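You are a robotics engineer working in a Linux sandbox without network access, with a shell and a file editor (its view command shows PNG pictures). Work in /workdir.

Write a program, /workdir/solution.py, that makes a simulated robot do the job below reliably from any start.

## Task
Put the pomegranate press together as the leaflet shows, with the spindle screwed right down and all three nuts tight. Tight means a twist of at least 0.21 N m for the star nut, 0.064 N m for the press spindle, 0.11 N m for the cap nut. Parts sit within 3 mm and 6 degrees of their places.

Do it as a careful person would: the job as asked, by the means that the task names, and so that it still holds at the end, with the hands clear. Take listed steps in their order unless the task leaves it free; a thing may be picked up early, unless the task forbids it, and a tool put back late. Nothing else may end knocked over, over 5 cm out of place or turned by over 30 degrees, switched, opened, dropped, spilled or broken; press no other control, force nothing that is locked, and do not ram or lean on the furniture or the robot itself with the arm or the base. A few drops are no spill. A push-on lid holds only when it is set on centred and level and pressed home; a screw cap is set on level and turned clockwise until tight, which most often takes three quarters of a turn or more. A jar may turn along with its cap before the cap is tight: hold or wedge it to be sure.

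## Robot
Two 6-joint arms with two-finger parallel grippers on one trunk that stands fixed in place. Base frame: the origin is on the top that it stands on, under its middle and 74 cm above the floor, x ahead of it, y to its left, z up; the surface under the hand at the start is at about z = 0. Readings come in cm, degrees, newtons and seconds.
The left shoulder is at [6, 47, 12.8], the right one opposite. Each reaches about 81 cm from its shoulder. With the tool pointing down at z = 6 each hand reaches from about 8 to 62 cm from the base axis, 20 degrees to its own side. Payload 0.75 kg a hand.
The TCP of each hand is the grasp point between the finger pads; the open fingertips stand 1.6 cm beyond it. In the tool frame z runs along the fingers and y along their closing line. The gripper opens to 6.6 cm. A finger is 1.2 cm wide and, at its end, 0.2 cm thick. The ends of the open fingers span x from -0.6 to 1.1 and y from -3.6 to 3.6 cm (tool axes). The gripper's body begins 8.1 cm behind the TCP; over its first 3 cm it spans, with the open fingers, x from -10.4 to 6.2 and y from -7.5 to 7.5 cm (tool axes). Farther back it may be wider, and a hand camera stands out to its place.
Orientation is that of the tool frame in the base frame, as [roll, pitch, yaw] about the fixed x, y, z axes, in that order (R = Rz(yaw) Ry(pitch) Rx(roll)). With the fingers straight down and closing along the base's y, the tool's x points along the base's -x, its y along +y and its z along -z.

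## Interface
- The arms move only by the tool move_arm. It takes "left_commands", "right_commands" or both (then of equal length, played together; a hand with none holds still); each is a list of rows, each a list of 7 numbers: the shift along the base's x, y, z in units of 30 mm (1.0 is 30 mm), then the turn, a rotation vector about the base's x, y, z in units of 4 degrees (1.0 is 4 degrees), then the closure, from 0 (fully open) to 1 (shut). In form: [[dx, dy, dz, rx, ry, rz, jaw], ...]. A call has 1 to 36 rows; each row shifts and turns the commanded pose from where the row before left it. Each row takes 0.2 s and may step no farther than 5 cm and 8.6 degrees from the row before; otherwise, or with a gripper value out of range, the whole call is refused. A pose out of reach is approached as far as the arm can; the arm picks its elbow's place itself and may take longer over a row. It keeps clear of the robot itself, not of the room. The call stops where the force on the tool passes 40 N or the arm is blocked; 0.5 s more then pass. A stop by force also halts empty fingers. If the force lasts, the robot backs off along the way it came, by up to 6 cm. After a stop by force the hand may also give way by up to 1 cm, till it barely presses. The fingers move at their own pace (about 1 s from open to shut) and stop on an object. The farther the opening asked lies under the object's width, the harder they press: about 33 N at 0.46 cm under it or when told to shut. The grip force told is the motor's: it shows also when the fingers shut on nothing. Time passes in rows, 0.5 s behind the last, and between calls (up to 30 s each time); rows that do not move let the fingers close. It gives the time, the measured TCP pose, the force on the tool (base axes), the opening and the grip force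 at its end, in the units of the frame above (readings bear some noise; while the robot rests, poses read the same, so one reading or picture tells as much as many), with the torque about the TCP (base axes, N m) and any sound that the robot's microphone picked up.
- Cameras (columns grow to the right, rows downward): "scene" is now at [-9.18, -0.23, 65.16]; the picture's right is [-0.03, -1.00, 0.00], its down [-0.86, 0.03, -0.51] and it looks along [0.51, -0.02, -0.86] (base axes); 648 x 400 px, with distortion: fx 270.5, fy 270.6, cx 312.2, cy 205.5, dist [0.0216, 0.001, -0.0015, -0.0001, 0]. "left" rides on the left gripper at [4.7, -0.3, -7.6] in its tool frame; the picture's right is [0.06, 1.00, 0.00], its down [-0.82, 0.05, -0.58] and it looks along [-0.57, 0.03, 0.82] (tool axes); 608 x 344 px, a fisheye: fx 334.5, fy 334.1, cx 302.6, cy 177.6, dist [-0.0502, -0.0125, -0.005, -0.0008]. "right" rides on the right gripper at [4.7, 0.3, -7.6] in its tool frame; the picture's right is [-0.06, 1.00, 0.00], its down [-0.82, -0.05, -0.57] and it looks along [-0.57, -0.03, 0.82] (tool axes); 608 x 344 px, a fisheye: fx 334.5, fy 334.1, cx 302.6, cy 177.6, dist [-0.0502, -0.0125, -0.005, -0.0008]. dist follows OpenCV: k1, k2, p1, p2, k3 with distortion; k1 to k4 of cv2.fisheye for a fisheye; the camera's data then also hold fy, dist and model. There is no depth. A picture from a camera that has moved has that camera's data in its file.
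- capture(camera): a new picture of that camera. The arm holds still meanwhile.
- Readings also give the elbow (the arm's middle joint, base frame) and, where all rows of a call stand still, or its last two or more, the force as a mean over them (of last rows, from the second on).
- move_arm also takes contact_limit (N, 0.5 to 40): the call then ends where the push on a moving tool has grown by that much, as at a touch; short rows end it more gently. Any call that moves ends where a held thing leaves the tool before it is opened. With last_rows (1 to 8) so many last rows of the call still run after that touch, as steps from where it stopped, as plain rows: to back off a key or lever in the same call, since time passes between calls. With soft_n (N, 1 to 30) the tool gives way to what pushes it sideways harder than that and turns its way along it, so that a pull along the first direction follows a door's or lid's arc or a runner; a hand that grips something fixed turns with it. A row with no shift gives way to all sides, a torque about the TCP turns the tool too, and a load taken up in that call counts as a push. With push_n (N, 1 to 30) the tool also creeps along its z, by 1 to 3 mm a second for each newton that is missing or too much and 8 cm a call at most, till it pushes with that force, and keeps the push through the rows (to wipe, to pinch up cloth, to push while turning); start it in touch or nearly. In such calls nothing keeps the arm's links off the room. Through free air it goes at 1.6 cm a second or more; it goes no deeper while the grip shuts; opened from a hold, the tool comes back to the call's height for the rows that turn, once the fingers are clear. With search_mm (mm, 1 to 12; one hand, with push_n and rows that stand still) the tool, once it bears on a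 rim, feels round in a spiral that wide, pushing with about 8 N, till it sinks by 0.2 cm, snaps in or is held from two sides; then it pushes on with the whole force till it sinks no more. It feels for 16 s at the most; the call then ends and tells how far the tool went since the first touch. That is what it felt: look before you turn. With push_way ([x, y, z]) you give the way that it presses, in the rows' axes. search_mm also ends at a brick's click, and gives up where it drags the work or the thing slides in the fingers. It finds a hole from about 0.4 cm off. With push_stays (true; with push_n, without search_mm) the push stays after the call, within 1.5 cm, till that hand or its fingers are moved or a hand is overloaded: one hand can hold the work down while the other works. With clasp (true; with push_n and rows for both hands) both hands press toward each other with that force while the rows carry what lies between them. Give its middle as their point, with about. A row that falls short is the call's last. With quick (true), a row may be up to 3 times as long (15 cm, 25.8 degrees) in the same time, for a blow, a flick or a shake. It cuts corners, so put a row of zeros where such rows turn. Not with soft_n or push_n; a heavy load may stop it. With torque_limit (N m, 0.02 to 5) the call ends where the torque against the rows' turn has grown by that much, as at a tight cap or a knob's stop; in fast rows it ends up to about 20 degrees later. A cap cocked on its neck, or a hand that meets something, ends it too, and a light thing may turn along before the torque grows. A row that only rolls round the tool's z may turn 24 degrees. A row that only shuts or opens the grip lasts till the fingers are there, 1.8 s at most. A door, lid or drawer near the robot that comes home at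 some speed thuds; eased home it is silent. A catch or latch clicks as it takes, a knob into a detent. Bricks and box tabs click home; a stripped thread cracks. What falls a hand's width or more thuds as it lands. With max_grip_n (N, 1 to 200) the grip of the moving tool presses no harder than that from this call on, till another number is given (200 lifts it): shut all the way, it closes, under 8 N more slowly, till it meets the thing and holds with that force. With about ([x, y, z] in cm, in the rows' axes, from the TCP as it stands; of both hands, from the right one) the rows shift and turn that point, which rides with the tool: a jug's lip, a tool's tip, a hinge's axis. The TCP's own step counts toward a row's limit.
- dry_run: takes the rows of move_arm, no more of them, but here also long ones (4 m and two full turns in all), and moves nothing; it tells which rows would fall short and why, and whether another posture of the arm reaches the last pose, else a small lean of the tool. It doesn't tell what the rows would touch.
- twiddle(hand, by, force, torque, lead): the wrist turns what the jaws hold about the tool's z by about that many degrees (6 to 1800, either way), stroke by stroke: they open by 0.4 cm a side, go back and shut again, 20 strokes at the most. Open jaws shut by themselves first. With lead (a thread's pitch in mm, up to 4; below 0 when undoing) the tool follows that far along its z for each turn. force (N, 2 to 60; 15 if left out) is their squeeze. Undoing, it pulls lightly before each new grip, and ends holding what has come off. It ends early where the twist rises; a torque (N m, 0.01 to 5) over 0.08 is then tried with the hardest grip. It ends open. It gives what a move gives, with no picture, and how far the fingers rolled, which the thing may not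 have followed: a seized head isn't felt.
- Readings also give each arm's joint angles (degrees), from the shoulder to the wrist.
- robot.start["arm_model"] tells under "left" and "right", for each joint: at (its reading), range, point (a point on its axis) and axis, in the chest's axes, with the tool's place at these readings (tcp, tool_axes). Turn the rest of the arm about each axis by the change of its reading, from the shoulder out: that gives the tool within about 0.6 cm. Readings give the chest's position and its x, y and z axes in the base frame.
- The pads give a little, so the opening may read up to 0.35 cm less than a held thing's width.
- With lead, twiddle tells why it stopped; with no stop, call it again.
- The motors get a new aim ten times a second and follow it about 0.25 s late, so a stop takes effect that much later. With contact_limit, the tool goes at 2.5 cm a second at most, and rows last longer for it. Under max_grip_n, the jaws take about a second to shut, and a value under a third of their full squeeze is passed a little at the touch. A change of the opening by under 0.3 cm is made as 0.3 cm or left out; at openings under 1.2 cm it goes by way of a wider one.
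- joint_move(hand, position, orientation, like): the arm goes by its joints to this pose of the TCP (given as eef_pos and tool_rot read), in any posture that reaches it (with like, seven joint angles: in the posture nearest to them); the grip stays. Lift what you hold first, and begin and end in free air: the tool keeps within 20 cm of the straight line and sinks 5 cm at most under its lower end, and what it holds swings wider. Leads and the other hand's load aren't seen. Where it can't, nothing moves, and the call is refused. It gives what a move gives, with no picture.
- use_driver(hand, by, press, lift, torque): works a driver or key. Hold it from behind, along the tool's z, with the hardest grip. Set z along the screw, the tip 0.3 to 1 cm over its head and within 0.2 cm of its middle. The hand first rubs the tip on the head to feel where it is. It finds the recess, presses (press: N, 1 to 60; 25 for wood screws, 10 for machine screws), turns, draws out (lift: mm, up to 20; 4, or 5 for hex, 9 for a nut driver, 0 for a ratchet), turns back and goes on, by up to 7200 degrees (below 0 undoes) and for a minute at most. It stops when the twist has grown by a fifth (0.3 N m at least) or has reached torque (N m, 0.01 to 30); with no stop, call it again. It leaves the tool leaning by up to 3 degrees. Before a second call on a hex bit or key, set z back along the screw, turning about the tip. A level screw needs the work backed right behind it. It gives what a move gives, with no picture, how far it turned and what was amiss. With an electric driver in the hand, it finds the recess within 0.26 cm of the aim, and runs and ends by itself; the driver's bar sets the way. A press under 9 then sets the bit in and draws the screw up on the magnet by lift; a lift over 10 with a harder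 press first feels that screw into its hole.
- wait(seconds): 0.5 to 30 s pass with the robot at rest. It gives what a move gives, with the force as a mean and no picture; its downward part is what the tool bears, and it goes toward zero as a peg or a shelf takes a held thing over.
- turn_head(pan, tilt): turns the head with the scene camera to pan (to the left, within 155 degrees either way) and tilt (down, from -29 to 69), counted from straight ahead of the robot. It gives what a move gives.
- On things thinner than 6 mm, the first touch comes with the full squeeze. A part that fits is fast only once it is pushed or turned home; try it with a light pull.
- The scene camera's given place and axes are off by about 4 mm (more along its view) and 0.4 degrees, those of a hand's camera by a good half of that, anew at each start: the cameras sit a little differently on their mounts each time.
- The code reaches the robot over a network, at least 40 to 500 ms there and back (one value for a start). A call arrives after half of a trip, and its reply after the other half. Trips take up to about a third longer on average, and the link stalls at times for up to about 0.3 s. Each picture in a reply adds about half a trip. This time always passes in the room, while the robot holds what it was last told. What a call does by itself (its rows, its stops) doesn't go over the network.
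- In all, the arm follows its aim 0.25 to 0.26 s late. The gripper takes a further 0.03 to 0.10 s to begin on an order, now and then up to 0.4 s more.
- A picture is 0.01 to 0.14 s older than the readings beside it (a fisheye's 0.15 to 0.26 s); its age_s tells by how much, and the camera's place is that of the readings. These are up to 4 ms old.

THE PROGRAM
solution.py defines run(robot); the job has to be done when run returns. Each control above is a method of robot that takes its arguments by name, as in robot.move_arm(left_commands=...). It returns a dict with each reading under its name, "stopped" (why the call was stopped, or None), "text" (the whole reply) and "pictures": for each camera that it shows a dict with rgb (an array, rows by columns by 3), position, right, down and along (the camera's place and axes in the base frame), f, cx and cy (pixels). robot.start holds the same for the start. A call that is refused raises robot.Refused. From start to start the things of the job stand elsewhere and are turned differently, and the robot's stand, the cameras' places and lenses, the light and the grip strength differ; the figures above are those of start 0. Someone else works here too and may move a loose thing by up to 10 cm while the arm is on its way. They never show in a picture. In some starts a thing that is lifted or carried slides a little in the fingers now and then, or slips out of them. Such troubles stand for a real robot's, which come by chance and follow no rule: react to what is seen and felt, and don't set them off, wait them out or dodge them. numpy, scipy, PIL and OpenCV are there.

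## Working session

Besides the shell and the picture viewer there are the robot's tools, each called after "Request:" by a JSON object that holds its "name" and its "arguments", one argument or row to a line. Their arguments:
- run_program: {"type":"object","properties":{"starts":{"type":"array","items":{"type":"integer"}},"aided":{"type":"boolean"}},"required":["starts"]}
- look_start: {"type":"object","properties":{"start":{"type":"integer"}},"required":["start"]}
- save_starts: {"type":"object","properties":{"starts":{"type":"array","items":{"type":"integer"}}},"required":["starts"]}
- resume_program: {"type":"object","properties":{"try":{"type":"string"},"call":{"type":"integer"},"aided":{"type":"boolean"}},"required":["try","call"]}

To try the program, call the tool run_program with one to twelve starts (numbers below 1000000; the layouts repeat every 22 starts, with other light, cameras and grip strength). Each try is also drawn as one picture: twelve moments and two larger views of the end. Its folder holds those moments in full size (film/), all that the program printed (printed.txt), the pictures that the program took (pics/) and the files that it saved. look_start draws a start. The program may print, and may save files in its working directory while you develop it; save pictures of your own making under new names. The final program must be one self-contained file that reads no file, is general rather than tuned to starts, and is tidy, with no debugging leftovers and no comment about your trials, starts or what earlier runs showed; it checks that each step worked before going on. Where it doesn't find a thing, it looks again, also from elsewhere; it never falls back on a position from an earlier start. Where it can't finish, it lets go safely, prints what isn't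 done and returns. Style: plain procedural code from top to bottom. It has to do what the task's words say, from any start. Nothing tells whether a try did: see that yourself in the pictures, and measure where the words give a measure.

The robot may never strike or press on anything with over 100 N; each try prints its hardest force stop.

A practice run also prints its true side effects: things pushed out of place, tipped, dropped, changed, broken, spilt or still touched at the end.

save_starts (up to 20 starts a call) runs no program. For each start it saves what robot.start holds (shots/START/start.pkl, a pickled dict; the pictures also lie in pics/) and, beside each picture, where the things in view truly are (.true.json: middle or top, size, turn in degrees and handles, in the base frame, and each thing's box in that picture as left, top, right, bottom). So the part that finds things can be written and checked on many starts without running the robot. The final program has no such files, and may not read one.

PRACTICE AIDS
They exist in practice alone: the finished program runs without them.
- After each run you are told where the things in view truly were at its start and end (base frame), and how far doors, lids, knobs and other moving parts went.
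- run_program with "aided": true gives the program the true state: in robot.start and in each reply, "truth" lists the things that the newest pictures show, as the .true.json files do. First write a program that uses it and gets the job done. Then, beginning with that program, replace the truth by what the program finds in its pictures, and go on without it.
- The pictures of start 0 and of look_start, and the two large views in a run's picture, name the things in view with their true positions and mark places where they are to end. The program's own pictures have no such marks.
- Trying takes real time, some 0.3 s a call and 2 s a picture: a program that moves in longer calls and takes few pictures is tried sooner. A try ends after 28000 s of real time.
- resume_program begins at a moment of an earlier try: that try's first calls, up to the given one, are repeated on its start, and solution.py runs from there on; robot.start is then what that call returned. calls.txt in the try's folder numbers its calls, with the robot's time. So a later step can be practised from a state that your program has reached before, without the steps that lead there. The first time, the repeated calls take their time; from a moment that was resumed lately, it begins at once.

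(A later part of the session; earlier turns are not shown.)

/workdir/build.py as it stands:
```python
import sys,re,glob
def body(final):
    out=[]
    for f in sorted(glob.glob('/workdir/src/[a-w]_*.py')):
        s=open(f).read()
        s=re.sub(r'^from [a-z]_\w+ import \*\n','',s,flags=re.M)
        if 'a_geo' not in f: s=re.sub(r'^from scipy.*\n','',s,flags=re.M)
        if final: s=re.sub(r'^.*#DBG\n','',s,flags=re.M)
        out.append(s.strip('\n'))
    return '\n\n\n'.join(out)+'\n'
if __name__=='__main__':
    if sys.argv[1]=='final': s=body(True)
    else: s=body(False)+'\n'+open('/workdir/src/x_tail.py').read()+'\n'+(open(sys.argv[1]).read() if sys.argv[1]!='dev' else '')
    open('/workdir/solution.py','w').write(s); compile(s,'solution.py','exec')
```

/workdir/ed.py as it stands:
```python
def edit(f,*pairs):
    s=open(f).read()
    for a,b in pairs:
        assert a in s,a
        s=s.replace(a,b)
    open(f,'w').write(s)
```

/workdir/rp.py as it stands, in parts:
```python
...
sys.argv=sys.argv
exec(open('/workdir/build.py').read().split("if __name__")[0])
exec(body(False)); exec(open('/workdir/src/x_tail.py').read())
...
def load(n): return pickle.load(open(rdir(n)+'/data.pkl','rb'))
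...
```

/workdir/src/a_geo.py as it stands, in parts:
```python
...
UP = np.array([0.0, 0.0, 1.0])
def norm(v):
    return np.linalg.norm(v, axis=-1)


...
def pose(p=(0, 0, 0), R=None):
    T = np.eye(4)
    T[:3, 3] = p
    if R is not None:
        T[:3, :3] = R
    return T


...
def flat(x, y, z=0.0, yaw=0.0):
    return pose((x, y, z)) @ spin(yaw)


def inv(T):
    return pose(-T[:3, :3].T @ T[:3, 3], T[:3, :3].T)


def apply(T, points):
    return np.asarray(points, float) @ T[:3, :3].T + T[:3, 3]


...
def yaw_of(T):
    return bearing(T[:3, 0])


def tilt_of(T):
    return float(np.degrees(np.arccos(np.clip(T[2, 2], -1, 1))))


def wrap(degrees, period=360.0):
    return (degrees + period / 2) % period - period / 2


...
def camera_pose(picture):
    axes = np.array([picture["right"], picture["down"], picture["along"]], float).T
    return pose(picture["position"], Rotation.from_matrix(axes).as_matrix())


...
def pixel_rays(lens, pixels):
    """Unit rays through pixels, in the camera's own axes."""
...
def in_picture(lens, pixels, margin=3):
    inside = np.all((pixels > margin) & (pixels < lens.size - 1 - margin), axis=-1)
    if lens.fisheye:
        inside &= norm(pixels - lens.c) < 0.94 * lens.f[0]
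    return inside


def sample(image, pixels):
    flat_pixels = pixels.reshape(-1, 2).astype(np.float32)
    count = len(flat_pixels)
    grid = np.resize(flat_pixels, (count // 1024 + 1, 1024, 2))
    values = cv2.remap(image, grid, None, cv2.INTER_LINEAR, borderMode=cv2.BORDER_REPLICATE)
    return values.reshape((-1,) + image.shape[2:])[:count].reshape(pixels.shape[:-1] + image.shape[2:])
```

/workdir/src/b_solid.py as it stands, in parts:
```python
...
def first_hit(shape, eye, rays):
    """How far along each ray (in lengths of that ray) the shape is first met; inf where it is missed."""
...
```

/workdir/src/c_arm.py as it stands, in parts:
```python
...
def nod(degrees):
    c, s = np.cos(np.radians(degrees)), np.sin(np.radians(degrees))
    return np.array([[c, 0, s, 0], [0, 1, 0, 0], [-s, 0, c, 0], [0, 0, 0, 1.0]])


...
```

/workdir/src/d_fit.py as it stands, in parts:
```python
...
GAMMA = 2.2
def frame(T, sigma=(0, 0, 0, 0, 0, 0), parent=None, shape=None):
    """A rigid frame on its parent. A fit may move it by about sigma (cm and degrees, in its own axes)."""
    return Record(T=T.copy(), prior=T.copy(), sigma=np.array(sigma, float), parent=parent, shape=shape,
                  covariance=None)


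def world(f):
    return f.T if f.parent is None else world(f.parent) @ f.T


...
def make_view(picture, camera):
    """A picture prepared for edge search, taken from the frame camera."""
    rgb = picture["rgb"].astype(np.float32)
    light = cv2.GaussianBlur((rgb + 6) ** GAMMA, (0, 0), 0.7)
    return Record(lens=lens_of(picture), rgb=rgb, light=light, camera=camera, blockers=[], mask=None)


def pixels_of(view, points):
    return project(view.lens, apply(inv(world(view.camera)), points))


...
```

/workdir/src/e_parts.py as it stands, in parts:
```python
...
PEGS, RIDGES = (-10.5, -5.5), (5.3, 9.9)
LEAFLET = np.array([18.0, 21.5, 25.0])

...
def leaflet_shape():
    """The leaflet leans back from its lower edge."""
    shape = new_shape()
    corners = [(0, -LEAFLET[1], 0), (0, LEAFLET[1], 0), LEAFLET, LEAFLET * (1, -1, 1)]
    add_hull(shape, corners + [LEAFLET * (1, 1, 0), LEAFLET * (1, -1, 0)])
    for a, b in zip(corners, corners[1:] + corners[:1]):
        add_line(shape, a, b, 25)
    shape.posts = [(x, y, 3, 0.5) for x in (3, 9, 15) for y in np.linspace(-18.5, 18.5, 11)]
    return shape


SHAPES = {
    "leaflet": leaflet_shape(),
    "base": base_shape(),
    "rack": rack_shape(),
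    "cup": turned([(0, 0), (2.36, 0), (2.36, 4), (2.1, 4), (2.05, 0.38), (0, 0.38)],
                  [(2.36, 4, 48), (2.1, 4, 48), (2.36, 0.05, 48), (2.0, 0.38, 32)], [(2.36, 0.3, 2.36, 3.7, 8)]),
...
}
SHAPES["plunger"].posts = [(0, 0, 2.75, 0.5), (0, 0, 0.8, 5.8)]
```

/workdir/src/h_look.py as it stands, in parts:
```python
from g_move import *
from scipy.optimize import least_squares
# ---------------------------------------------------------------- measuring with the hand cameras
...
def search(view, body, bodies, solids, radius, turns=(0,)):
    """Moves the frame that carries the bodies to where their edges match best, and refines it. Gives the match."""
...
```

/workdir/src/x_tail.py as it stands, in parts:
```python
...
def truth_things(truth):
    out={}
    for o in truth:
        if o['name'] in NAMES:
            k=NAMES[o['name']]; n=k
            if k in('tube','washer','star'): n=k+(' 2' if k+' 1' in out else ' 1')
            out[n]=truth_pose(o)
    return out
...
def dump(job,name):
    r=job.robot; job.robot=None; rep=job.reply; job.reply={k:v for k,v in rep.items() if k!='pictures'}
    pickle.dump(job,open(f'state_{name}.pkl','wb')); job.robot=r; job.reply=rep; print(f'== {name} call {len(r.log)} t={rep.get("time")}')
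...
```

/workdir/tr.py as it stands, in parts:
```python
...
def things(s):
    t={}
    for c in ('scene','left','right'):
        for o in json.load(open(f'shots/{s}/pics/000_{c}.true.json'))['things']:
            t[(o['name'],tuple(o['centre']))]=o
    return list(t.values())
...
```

View /workdir/v/o.png

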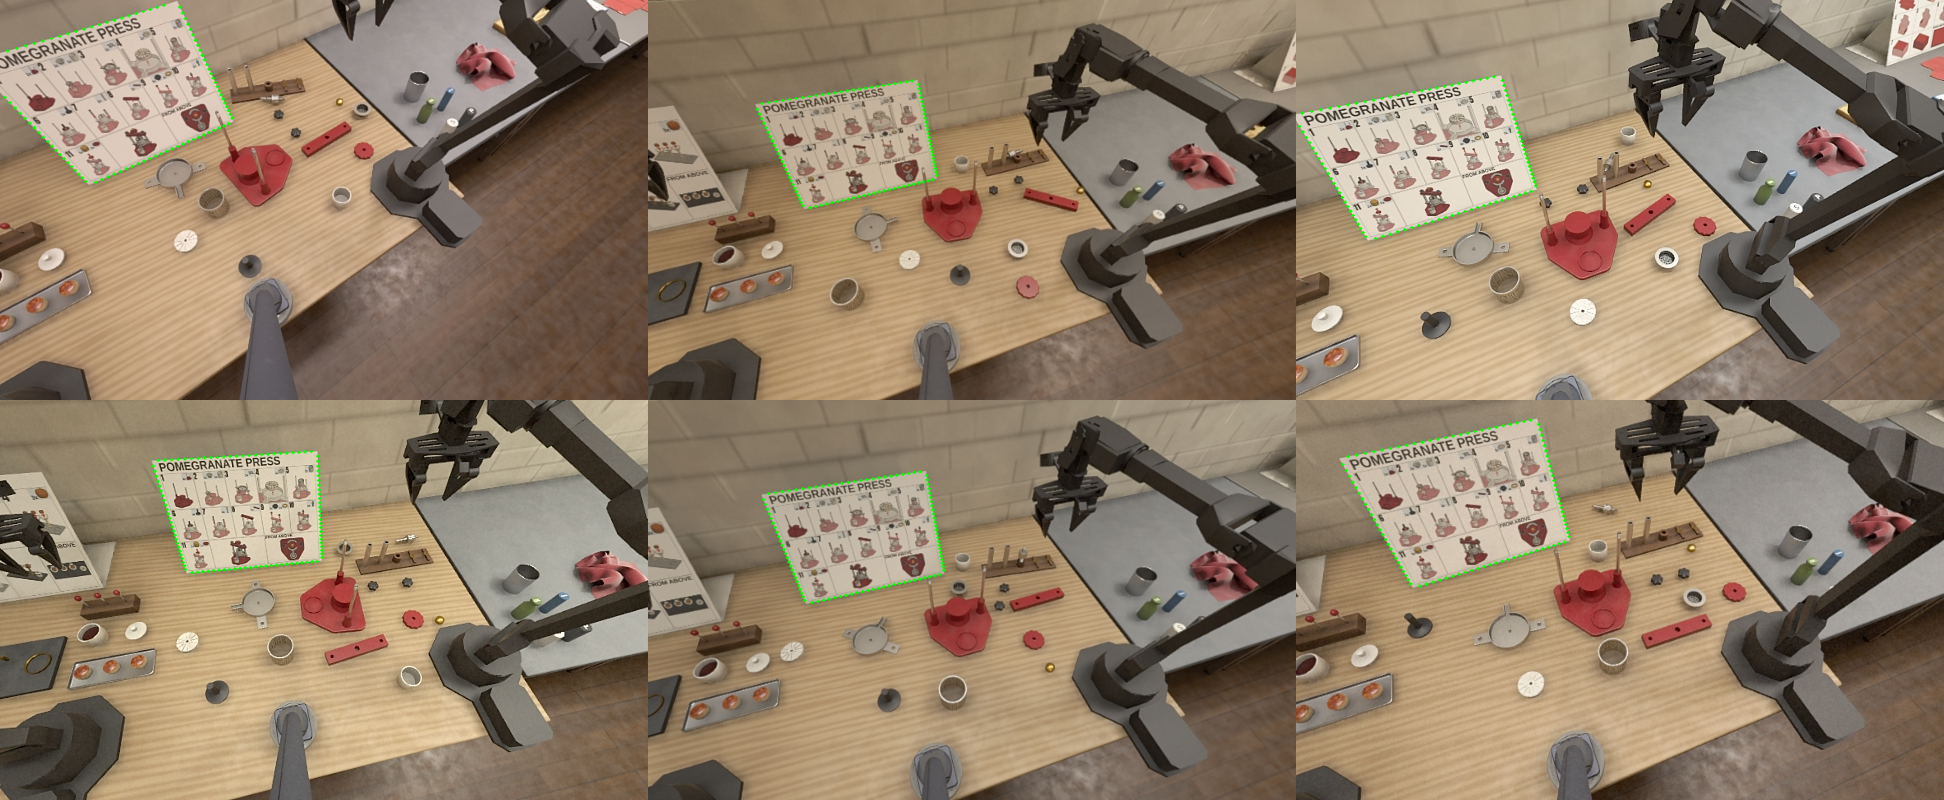

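```bash
cd /workdir && python - <<'E'
from ed import edit
edit('src/e_parts.py',("np.array([18.0, 21.5, 25.0])","np.array([15.2, 21.25, 26.3])"),("for x in (3, 9, 15) for y","for x in (3, 8, 13) for y"))
E
cat > src/i_find.py <<'E'
from h_look import *
from scipy.ndimage import binary_fill_holes, maximum_filter
# ---------------------------------------------------------------- finding things on the table

CELL = 0.3
TABLE = np.stack(np.meshgrid(np.arange(-4, 74, CELL), np.arange(-56, 52, CELL), [0.0], indexing="ij"), -1)[:, :, 0]


def look(colour, level, turns=(0,), rest=np.eye(4)):
    """colour: (low, high) of brightness, redness and yellowness against the table's; level: the height of the outline."""
    return Record(low=np.array(colour[0]), high=np.array(colour[1]), level=level, turns=turns, rest=rest)


RED = (-1.6, 0.3, -0.5), (0.3, 1.4, -0.1)
STEEL = (-1.2, -0.25, -0.35), (0.7, -0.08, -0.12)
WHITE = (0.12, -0.25, -0.35), (0.9, -0.08, -0.12)
DARK = (-1.8, -0.25, -0.4), (-0.45, -0.04, -0.08)
BROWN = (-1.3, 0.06, -0.08), (-0.45, 0.25, 0.15)
SHADED = (-1.1, -0.08, -0.12), (-0.4, 0.05, 0.1)
GOLD = (-1.2, -0.05, 0.22), (0.7, 0.4, 2.0)
ALL_ROUND = range(0, 360, 15)
LYING_SPINDLE = pose((0, 0, 1.3)) @ nod(90) @ pose((0, 0, -4.8))
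LOOKS = {
    "base": look(RED, 1.3, ALL_ROUND),
    "leaflet": look(WHITE, 0, (-6, 0, 6)),
    "rack": look(BROWN, 0.8, ALL_ROUND),
    "bar": look(RED, 1.3, range(0, 180, 10)),
    "pan": look(STEEL, 0.8, ALL_ROUND),
    "grip": look(RED, 1.0),
    "basket": look(SHADED, 5.5),
    "disc": look(WHITE, 1.0),
    "plunger": look(DARK, 0.45),
    "catcher": look(STEEL, 2.0),
    "cup": look(STEEL, 4.0),
    "star": look(DARK, 1.2),
    "cap": look(GOLD, 0.9),
    "spindle": look(STEEL, 1.3, ALL_ROUND, LYING_SPINDLE),
    "washer": look(GOLD, 0.2),
}


def tints(view):
    """Brightness, redness and yellowness of each pixel, as logarithms and against those of the wooden table."""
    if not hasattr(view, "tints"):
        r, g, b = np.moveaxis(np.log(view.light) / GAMMA, -1, 0)
        raw = np.stack([g, r - g, g - b], -1)
        some = raw[::4, ::4].reshape(-1, 3)
        pixels = pixels_of(view, TABLE[::3, ::3])
        some = sample(raw, pixels[in_picture(view.lens, pixels)])
        wood = some[np.all(np.abs(some - (4.9, 0.23, 0.35)) < (0.7, 0.11, 0.14), axis=1)]
        wood = wood[wood[:, 0] > np.median(wood[:, 0]) - 0.25] if len(wood) else np.array([(4.9, 0.23, 0.35)])
        view.tints = (raw - np.median(wood, 0)).astype(np.float32)
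    return view.tints


def likeness(view, low, high):
    """From 0 to 1, how well each pixel lies within these tints."""
    beyond = np.maximum(np.maximum(low - tints(view), tints(view) - high), 0) / (0.12, 0.04, 0.05)
    return np.exp(-0.5 * (beyond ** 2).sum(-1)).astype(np.float32)


def from_above(view, image, level):
    """An image of this view as seen from above at one height, and where the view shows that at all."""
    pixels = pixels_of(view, TABLE + UP * level)
    shown = in_picture(view.lens, pixels, 0)
    if view.mask is not None:
        shown &= sample(view.mask, pixels) < 0.5
    return sample(image, pixels) * shown, shown


def middle_of(shape, T):
    corners = apply(T, shape.corners)
    return (corners.max(0) + corners.min(0)) / 2


def outline_filter(shape, T):
    """Weights that reward a colour within the shape's outline from above and punish it just outside."""
    half = int(norm(apply(T, shape.corners)[:, :2]).max() / CELL) + 6
    x, y = np.mgrid[-half:half + 1, -half:half + 1] * CELL
    eye, back = UP * 900, inv(T)
    rays = (np.stack([x, y, 0 * x], -1).reshape(-1, 3) - eye) @ T[:3, :3]
    inside = binary_fill_holes(first_hit(shape, apply(back, eye), rays).reshape(x.shape) < 9)
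    around = maximum_filter(inside, 9) & ~maximum_filter(inside, 3)
    return (inside / inside.sum() - 0.8 * around / around.sum()).astype(np.float32)


def coloured_places(view, kind, spec, count):
    """Poses at which the view has a patch with the colour and the outline of this kind of thing, with their scores."""
    image, _ = from_above(view, likeness(view, spec.low, spec.high), spec.level)
    weights = outline_filter(SHAPES[kind], spec.rest)
    centre, size = ((len(weights) - 1) / 2,) * 2, weights.shape
    scores = np.array([cv2.filter2D(image, -1, cv2.warpAffine(weights, cv2.getRotationMatrix2D(centre, turn, 1), size),
                                    borderType=cv2.BORDER_CONSTANT) for turn in spec.turns])
    peaks = np.argwhere((scores == maximum_filter(scores, (3, 11, 11), mode="wrap")) & (scores > 0.15))
    peaks = sorted(map(tuple, peaks), key=lambda peak: -scores[peak])[:count]
    return [(scores[k, i, j], flat(*TABLE[i, j], spec.turns[k]) @ spec.rest) for k, i, j in peaks]


def match_on_table(view, thing, T, solids, radius, turns=(0,)):
    """Slides and turns a thing from the pose T till it fits the view. Gives the match and the pose."""
    turn = 0 if thing.kind in ROUND and tilt_of(T) < 20 else 10
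    spot = frame(pose(middle_of(thing.shape, T)), (radius, radius, 0.1, 0.3, 0.3, turn))
    body = frame(inv(spot.T) @ T, parent=spot, shape=thing.shape)
    body.name = thing.name  #DBG
    return search(view, spot, [body], solids, radius, turns), world(body)
E
python - <<'E'
from ed import edit
edit('/workdir/src/e_parts.py',('SHAPES["plunger"].posts','ROUND = ("cup", "catcher", "disc", "basket", "plunger", "tube", "washer", "cap")\nSHAPES["plunger"].posts'))
edit('/workdir/src/i_find.py',("        some = raw[::4, ::4].reshape(-1, 3)\n",""))
edit('/workdir/build.py',("        if 'a_geo' not in f: s=re.sub(r'^from scipy.*\\n','',s,flags=re.M)\n","        if 'a_geo' not in f: s=re.sub(r'^from scipy.*\\n','',s,flags=re.M)\n"))
edit('/workdir/src/a_geo.py',("from scipy.optimize","from scipy.ndimage import binary_fill_holes, maximum_filter\nfrom scipy.optimize"))
E
cat > t4.py <<'E'
from rp import *
import rp,tr,time
rp.search=plain_search
def truth_all(k):
    T=truth_things(tr.things(k))
    a,b=T['tube 1'],T['tube 2']
    if (b-a)[:3,3]@a[:3,0]<0: a=b
    T['rack']=flat(*a[:2,3],0,yaw_of(a))@pose((10.5,0,0))
    for o in tr.things(k):
        if o['name']=='press spindle': T['spindle']=pose(o['centre'])
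    return T
if __name__=='__main__':
  res={}; t0=time.time()
  for k in range(0,40):
    d=pickle.load(open(f'shots/{k}/start.pkl','rb')); p=d['pictures']['scene']; v=make_view(p,frame(camera_pose(p))); T=truth_all(k)
    for kind,spec in LOOKS.items():
        if kind=='washer': continue
        th=Record(kind=kind,name=kind,shape=SHAPES[kind]); out=[]
        for c,P in coloured_places(v,kind,spec,6):
            m,Q=match_on_table(v,th,P,[],1.2,(-5,5) if len(spec.turns)>1 else (0,))
            tru=[X for n,X in T.items() if n.split()[0]==kind]
            mid=middle_of(th.shape,Q) if kind=='spindle' else Q[:3,3]
            ok=any(norm((mid-X[:3,3])[:2])<1.6 and (kind not in('base','pan','rack','bar') or abs(wrap(yaw_of(Q)-yaw_of(X),180 if kind=='bar' else 360))<8) for X in tru) if tru else None
            out.append((c,m,ok,mid[:2].round(0)))
        res[k,kind]=out
  print(time.time()-t0); pickle.dump(res,open('v/res.pkl','wb'))
E
python t4.py; cat > t5.py <<'E'
import pickle,numpy as np
res=pickle.load(open('v/res.pkl','rb'))
for kind in dict.fromkeys(k for _,k in res):
    g=[];b=[];bad=[]
    for k in range(40):
        o=res[k,kind]
        good=[(c*m,c,m) for c,m,ok,_ in o if ok]; wrong=[(c*m,c,m,p) for c,m,ok,p in o if ok is False]
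        if o and o[0][2] is None: g.append(max((c*m,c,m) for c,m,ok,_ in o)); continue
        if good: g.append(max(good))
        if wrong: b.append(max(w[:3] for w in wrong))
        w=max(wrong,key=lambda w:w[0]) if wrong else None
        if not good or (wrong and w[0]>max(good)[0]): bad.append((k,round(max(good)[0],2) if good else None,(round(w[0],2),*w[3].astype(int).tolist()) if w else None))
    f=lambda a:np.round(np.percentile(a,[0,15,50,100],axis=0).T,2).tolist() if len(a) else None
    print(kind,'good',f(g),'\n    wrong',f(b),'\n    ',str(bad).replace('np.float32','').replace('np.float64',''))
E
python t5.py
```

```text
108.72174334526062
base good [[0.26, 0.3, 0.33, 0.39], [0.68, 0.76, 0.78, 0.88], [0.33, 0.39, 0.41, 0.47]] 
    wrong [[0.1, 0.12, 0.14, 0.18], [0.61, 0.65, 0.67, 0.76], [0.15, 0.17, 0.21, 0.26]] 
     []
leaflet good [[0.06, 0.13, 0.22, 0.33], [0.19, 0.3, 0.44, 0.51], [0.25, 0.36, 0.57, 0.68]] 
    wrong None 
     []
rack good [[0.25, 0.31, 0.34, 0.4], [0.62, 0.7, 0.77, 0.85], [0.39, 0.42, 0.45, 0.49]] 
    wrong [[0.14, 0.24, 0.27, 0.32], [0.45, 0.65, 0.77, 0.85], [0.3, 0.34, 0.36, 0.43]] 
     [(2, None, ((0.15), 42, -52)), (24, None, ((0.14), 42, -53)), (29, None, ((0.26), 48, -41))]
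bar good [[0.33, 0.44, 0.5, 0.59], [0.67, 0.84, 0.89, 0.97], [0.46, 0.51, 0.56, 0.61]] 
    wrong [[0.09, 0.11, 0.12, 0.49], [0.49, 0.54, 0.56, 0.84], [0.17, 0.19, 0.21, 0.58]] 
     [(29, None, ((0.49), 29, -42))]
pan good [[0.28, 0.3, 0.33, 0.42], [0.8, 0.82, 0.85, 0.91], [0.33, 0.36, 0.39, 0.47]] 
    wrong [[0.24, 0.26, 0.29, 0.37], [0.75, 0.81, 0.83, 0.88], [0.3, 0.32, 0.35, 0.43]] 
     []
grip good [[0.38, 0.41, 0.46, 0.51], [0.94, 0.95, 0.96, 0.99], [0.39, 0.42, 0.48, 0.53]] 
    wrong [[0.16, 0.18, 0.18, 0.22], [0.62, 0.66, 0.68, 0.72], [0.23, 0.26, 0.27, 0.32]] 
     []
basket good [[0.2, 0.25, 0.29, 0.36], [0.47, 0.57, 0.61, 0.68], [0.38, 0.43, 0.48, 0.57]] 
    wrong [[0.09, 0.1, 0.12, 0.19], [0.44, 0.5, 0.56, 0.7], [0.17, 0.19, 0.21, 0.33]] 
     [(8, None, ((0.17), 31, 25))]
disc good [[0.53, 0.56, 0.58, 0.63], [0.93, 0.95, 0.97, 0.98], [0.54, 0.58, 0.61, 0.67]] 
    wrong [[0.18, 0.38, 0.43, 0.53], [0.69, 0.83, 0.94, 0.98], [0.26, 0.42, 0.46, 0.63]] 
     []
plunger good [[0.44, 0.46, 0.48, 0.52], [0.81, 0.88, 0.91, 0.96], [0.48, 0.49, 0.53, 0.58]] 
    wrong [[0.09, 0.11, 0.14, 0.27], [0.54, 0.56, 0.61, 0.78], [0.13, 0.17, 0.24, 0.38]] 
     []
catcher good [[0.35, 0.38, 0.61, 0.67], [0.83, 0.88, 0.92, 0.97], [0.41, 0.43, 0.65, 0.72]] 
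    wrong [[0.3, 0.34, 0.39, 0.48], [0.76, 0.8, 0.9, 0.96], [0.35, 0.41, 0.45, 0.53]] 
     [(2, None, ((0.42), 23, -54)), (6, (0.37), ((0.4), 26, -37)), (7, (0.41), ((0.46), 19, -20)), (8, (0.36), ((0.36), 12, -22)), (16, (0.38), ((0.48), 19, -16)), (21, None, ((0.38), 5, -28)), (24, None, ((0.41), 23, -55)), (28, (0.35), ((0.39), 25, -39)), (29, None, ((0.41), 57, -52)), (38, (0.37), ((0.4), 18, -15))]
cup good [[0.3, 0.31, 0.36, 0.44], [0.73, 0.77, 0.82, 0.92], [0.37, 0.41, 0.43, 0.51]] 
    wrong [[0.25, 0.31, 0.33, 0.38], [0.73, 0.8, 0.86, 0.95], [0.26, 0.34, 0.38, 0.47]] 
     [(0, (0.31), ((0.31), 12, -17)), (3, (0.34), ((0.34), 23, -37)), (9, (0.3), ((0.36), 16, -26)), (10, (0.33), ((0.38), 19, -27)), (12, (0.36), ((0.38), 12, -18)), (14, (0.32), ((0.34), 17, -32)), (17, (0.32), ((0.33), 43, -18)), (22, (0.3), ((0.33), 12, -17)), (25, (0.33), ((0.35), 23, -36)), (26, (0.3), ((0.36), 23, -47)), (31, (0.32), ((0.35), 16, -27)), (34, (0.34), ((0.36), 13, -17)), (36, (0.31), ((0.32), 16, -30))]
star good [[0.34, 0.39, 0.42, 0.51], [0.75, 0.84, 0.87, 0.92], [0.39, 0.45, 0.5, 0.58]] 
    wrong [[0.19, 0.25, 0.31, 0.46], [0.62, 0.7, 0.81, 0.95], [0.29, 0.34, 0.38, 0.51]] 
     [(5, (0.4), ((0.41), 35, -53)), (29, None, ((0.46), 39, -42))]
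cap good [[0.16, 0.3, 0.39, 0.5], [0.48, 0.62, 0.78, 0.95], [0.33, 0.47, 0.5, 0.56]] 
    wrong [[0.1, 0.16, 0.19, 0.24], [0.28, 0.68, 0.72, 0.8], [0.22, 0.25, 0.27, 0.34]] 
     [(2, None, ((0.1), 59, 11))]
spindle good [[0.19, 0.21, 0.27, 0.33], [0.69, 0.71, 0.78, 0.86], [0.28, 0.3, 0.35, 0.41]] 
    wrong [[0.13, 0.16, 0.2, 0.34], [0.65, 0.68, 0.7, 0.86], [0.19, 0.23, 0.3, 0.47]] 
     [(1, None, ((0.18), 22, 37)), (2, None, ((0.19), 24, 31)), (4, None, ((0.18), 71, 22)), (5, None, ((0.34), 55, -32)), (6, None, ((0.17), 38, 44)), (7, None, ((0.23), 28, 32)), (8, None, ((0.24), 50, 4)), (10, None, ((0.25), 73, -1)), (13, (0.27), ((0.28), 72, 25)), (14, None, ((0.22), 71, 34)), (15, None, ((0.24), 64, 35)), (16, None, ((0.3), 68, 14)), (17, None, ((0.18), 30, 45)), (18, None, ((0.19), 70, -50)), (20, None, ((0.25), 54, 14)), (21, None, ((0.33), 48, -45)), (22, None, ((0.29), 45, -36)), (24, None, ((0.18), 23, -54)), (26, None, ((0.14), 35, 49)), (28, None, ((0.15), 27, 26)), (29, None, ((0.15), 38, 48)), (30, (0.19), ((0.21), 65, 20)), (31, None, ((0.29), 52, -44)), (32, None, ((0.33), 61, 13)), (33, None, ((0.25), 64, -25)), (37, None, ((0.19), 23, 38)), (39, None, ((0.19), 69, 30))]
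```

```bash
cd /workdir && python - <<'E'
from ed import edit
edit('src/i_find.py',("ALL_ROUND = ","WOOD = (-0.5, -0.04, -0.06), (0.4, 0.05, 0.12)\nALL_ROUND = "))
s=open('src/i_find.py').read()
s+='''

def silhouette(view, solids, pixels):
    """How far off the solids are met behind these pixels; inf where none is."""
    camera = world(view.camera)
    rays, depth = pixel_rays(view.lens, pixels) @ camera[:3, :3].T, np.full(len(pixels), np.inf)
    for solid in solids:
        back = inv(world(solid))
        depth = np.minimum(depth, first_hit(solid.shape, apply(back, camera[:3, 3]), rays @ back[:3, :3].T))
    return depth


def colour_match(view, kind, T, solids):
    """From 0 to 1, how well a thing at T has its own colour within its outline and bare table around it."""
    corners = pixels_of(view, apply(T, SHAPES[kind].corners))
    low, high = corners.min(0), corners.max(0)
    step = max(0.7, np.sqrt(np.prod(high - low)) / 40)
    grid = np.stack(np.meshgrid(*(np.arange(a - 7 * step, b + 7 * step, step) for a, b in zip(low, high))), -1)
    own, others = (silhouette(view, bodies, grid.reshape(-1, 2)).reshape(grid.shape[:2])
                   for bodies in ([frame(T, shape=SHAPES[kind])], solids))
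    shown = in_picture(view.lens, grid, 0) & (True if view.mask is None else sample(view.mask, grid) < 0.5)
    inside = binary_fill_holes(own < np.inf)
    around = maximum_filter(inside, 13) & ~maximum_filter(inside, 5) & shown & (others == np.inf)
    seen = inside & shown & (others >= own)
    coloured = sample(likeness(view, LOOKS[kind].low, LOOKS[kind].high), grid)[seen].sum() / max(seen.sum(), 0.5 * inside.sum(), 1)
    bare = (sample(likeness(view, *WOOD), grid)[around].sum() + 8) / (around.sum() + 10)
    return float(coloured * bare)
'''
open('src/i_find.py','w').write(s)
edit('t4.py',("            out.append((c,m,ok,","            c=colour_match(v,kind,Q,[frame(X,shape=SHAPES[n.split()[0]]) for n,X in known if not(kind==n)]) if kind not in('base','rack') else colour_match(v,kind,Q,[])\n            if ok and kind in('base','rack') and kind not in dict(known): known.append((kind,Q))\n            out.append((c,m,ok,"),
("T=truth_all(k)\n","T=truth_all(k); known=[]\n"),("<1.6","<2.4"))
E
python t4.py; python t5.py
```

```text
197.86575078964233
base good [[0.17, 0.25, 0.3, 0.37], [0.52, 0.62, 0.7, 0.82], [0.33, 0.39, 0.41, 0.47]] 
    wrong [[0.1, 0.11, 0.13, 0.17], [0.5, 0.56, 0.64, 0.76], [0.16, 0.17, 0.21, 0.26]] 
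     []
leaflet good [[0.02, 0.1, 0.16, 0.4], [0.08, 0.2, 0.42, 0.59], [0.25, 0.36, 0.57, 0.68]] 
    wrong None 
     []
rack good [[0.34, 0.35, 0.37, 0.43], [0.77, 0.8, 0.85, 0.9], [0.39, 0.42, 0.44, 0.49]] 
    wrong [[0.24, 0.28, 0.3, 0.34], [0.76, 0.78, 0.82, 0.9], [0.3, 0.34, 0.36, 0.39]] 
     [(2, None, (0.24, 42, -52)), (24, None, (0.24, 42, -53))]
bar good [[0.18, 0.35, 0.43, 0.52], [0.36, 0.68, 0.77, 0.89], [0.46, 0.51, 0.56, 0.61]] 
    wrong [[0.12, 0.13, 0.14, 0.21], [0.54, 0.67, 0.7, 0.91], [0.16, 0.19, 0.2, 0.24]] 
     []
pan good [[0.27, 0.3, 0.34, 0.43], [0.75, 0.83, 0.89, 0.92], [0.33, 0.36, 0.39, 0.47]] 
    wrong [[0.21, 0.26, 0.29, 0.37], [0.65, 0.76, 0.83, 0.89], [0.3, 0.32, 0.35, 0.43]] 
     []
grip good [[0.26, 0.37, 0.42, 0.5], [0.57, 0.8, 0.91, 0.95], [0.39, 0.42, 0.48, 0.53]] 
    wrong [[0.07, 0.13, 0.15, 0.19], [0.26, 0.5, 0.55, 0.8], [0.14, 0.26, 0.27, 0.32]] 
     []
basket good [[0.34, 0.35, 0.38, 0.43], [0.68, 0.73, 0.79, 0.94], [0.38, 0.43, 0.48, 0.57]] 
    wrong [[0.03, 0.05, 0.07, 0.15], [0.23, 0.3, 0.39, 0.7], [0.09, 0.13, 0.19, 0.31]] 
     [(8, None, (0.1, 31, 25))]
disc good [[0.47, 0.52, 0.57, 0.64], [0.86, 0.9, 0.94, 0.98], [0.54, 0.58, 0.61, 0.67]] 
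    wrong [[0.06, 0.32, 0.37, 0.54], [0.28, 0.66, 0.79, 0.86], [0.19, 0.42, 0.47, 0.63]] 
     [(18, 0.52, (0.54, 9, -16))]
plunger good [[0.43, 0.44, 0.47, 0.54], [0.75, 0.85, 0.92, 0.96], [0.48, 0.49, 0.53, 0.58]] 
    wrong [[0.01, 0.05, 0.06, 0.12], [0.1, 0.26, 0.37, 0.63], [0.07, 0.13, 0.16, 0.29]] 
     []
catcher good [[0.29, 0.34, 0.62, 0.71], [0.69, 0.78, 0.97, 1.0], [0.41, 0.43, 0.65, 0.72]] 
    wrong [[0.29, 0.35, 0.41, 0.51], [0.66, 0.89, 0.95, 1.0], [0.29, 0.39, 0.44, 0.53]] 
     [(2, None, (0.41, 23, -54)), (5, 0.37, (0.42, 14, -29)), (6, 0.31, (0.42, 26, -37)), (7, 0.36, (0.48, 19, -20)), (8, 0.32, (0.38, 12, -22)), (16, 0.34, (0.49, 19, -16)), (17, 0.36, (0.44, 57, -23)), (21, None, (0.4, 5, -28)), (24, None, (0.44, 23, -55)), (28, 0.29, (0.41, 25, -39)), (29, None, (0.4, 20, -20)), (30, 0.32, (0.35, 13, -22)), (38, 0.34, (0.41, 18, -15)), (39, 0.41, (0.44, 57, -23))]
cup good [[0.19, 0.27, 0.32, 0.44], [0.47, 0.65, 0.76, 0.9], [0.37, 0.41, 0.43, 0.51]] 
    wrong [[0.18, 0.21, 0.24, 0.41], [0.54, 0.63, 0.85, 0.94], [0.21, 0.25, 0.36, 0.47]] 
     [(0, 0.27, (0.38, 12, -17)), (9, 0.28, (0.39, 16, -26)), (10, 0.27, (0.38, 19, -27)), (11, 0.32, (0.34, 18, -9)), (12, 0.33, (0.41, 12, -18)), (13, 0.36, (0.39, 17, -18)), (14, 0.32, (0.34, 17, -32)), (19, 0.23, (0.24, 22, -27)), (22, 0.25, (0.36, 12, -17)), (26, 0.19, (0.25, 23, -47)), (31, 0.3, (0.39, 16, -27)), (33, 0.29, (0.39, 17, -9)), (34, 0.32, (0.37, 13, -17)), (35, 0.33, (0.38, 18, -18)), (37, 0.25, (0.26, 19, -24))]
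star good [[0.3, 0.35, 0.39, 0.48], [0.67, 0.76, 0.81, 0.92], [0.39, 0.45, 0.5, 0.58]] 
    wrong [[0.01, 0.11, 0.14, 0.32], [0.03, 0.32, 0.46, 0.78], [0.21, 0.29, 0.34, 0.48]] 
     []
cap good [[0.02, 0.29, 0.38, 0.48], [0.1, 0.58, 0.76, 0.92], [0.21, 0.47, 0.51, 0.56]] 
    wrong [[0.02, 0.03, 0.06, 0.15], [0.1, 0.12, 0.23, 0.63], [0.21, 0.22, 0.24, 0.29]] 
     [(2, None, (0.03, 39, 24))]
spindle good [[0.08, 0.12, 0.21, 0.3], [0.28, 0.34, 0.58, 0.78], [0.28, 0.3, 0.35, 0.41]] 
    wrong [[0.08, 0.11, 0.15, 0.24], [0.31, 0.52, 0.59, 0.75], [0.18, 0.21, 0.25, 0.41]] 
     [(1, None, (0.15, 22, 37)), (2, None, (0.1, 22, 34)), (4, None, (0.15, 28, 33)), (6, None, (0.11, 36, 51)), (7, None, (0.15, 28, 32)), (8, None, (0.14, 22, 38)), (10, None, (0.13, 27, 32)), (11, 0.12, (0.14, 28, 33)), (14, None, (0.16, 28, 33)), (15, None, (0.17, 24, 39)), (16, None, (0.16, 23, 37)), (17, None, (0.14, 28, 32)), (18, None, (0.16, 28, 37)), (19, 0.12, (0.14, 23, 38)), (20, None, (0.17, 54, -9)), (22, None, (0.14, 23, 38)), (23, 0.08, (0.1, 21, 38)), (24, None, (0.16, 23, -54)), (25, 0.13, (0.14, 28, 33)), (26, None, (0.08, 56, 51)), (28, None, (0.13, 27, 26)), (29, None, (0.1, 28, 31)), (30, 0.1, (0.16, 23, 38)), (31, None, (0.2, 52, -44)), (32, None, (0.11, 71, 29)), (33, 0.12, (0.23, 13, 43)), (37, None, (0.16, 23, 38)), (39, None, (0.15, 28, 33))]
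```

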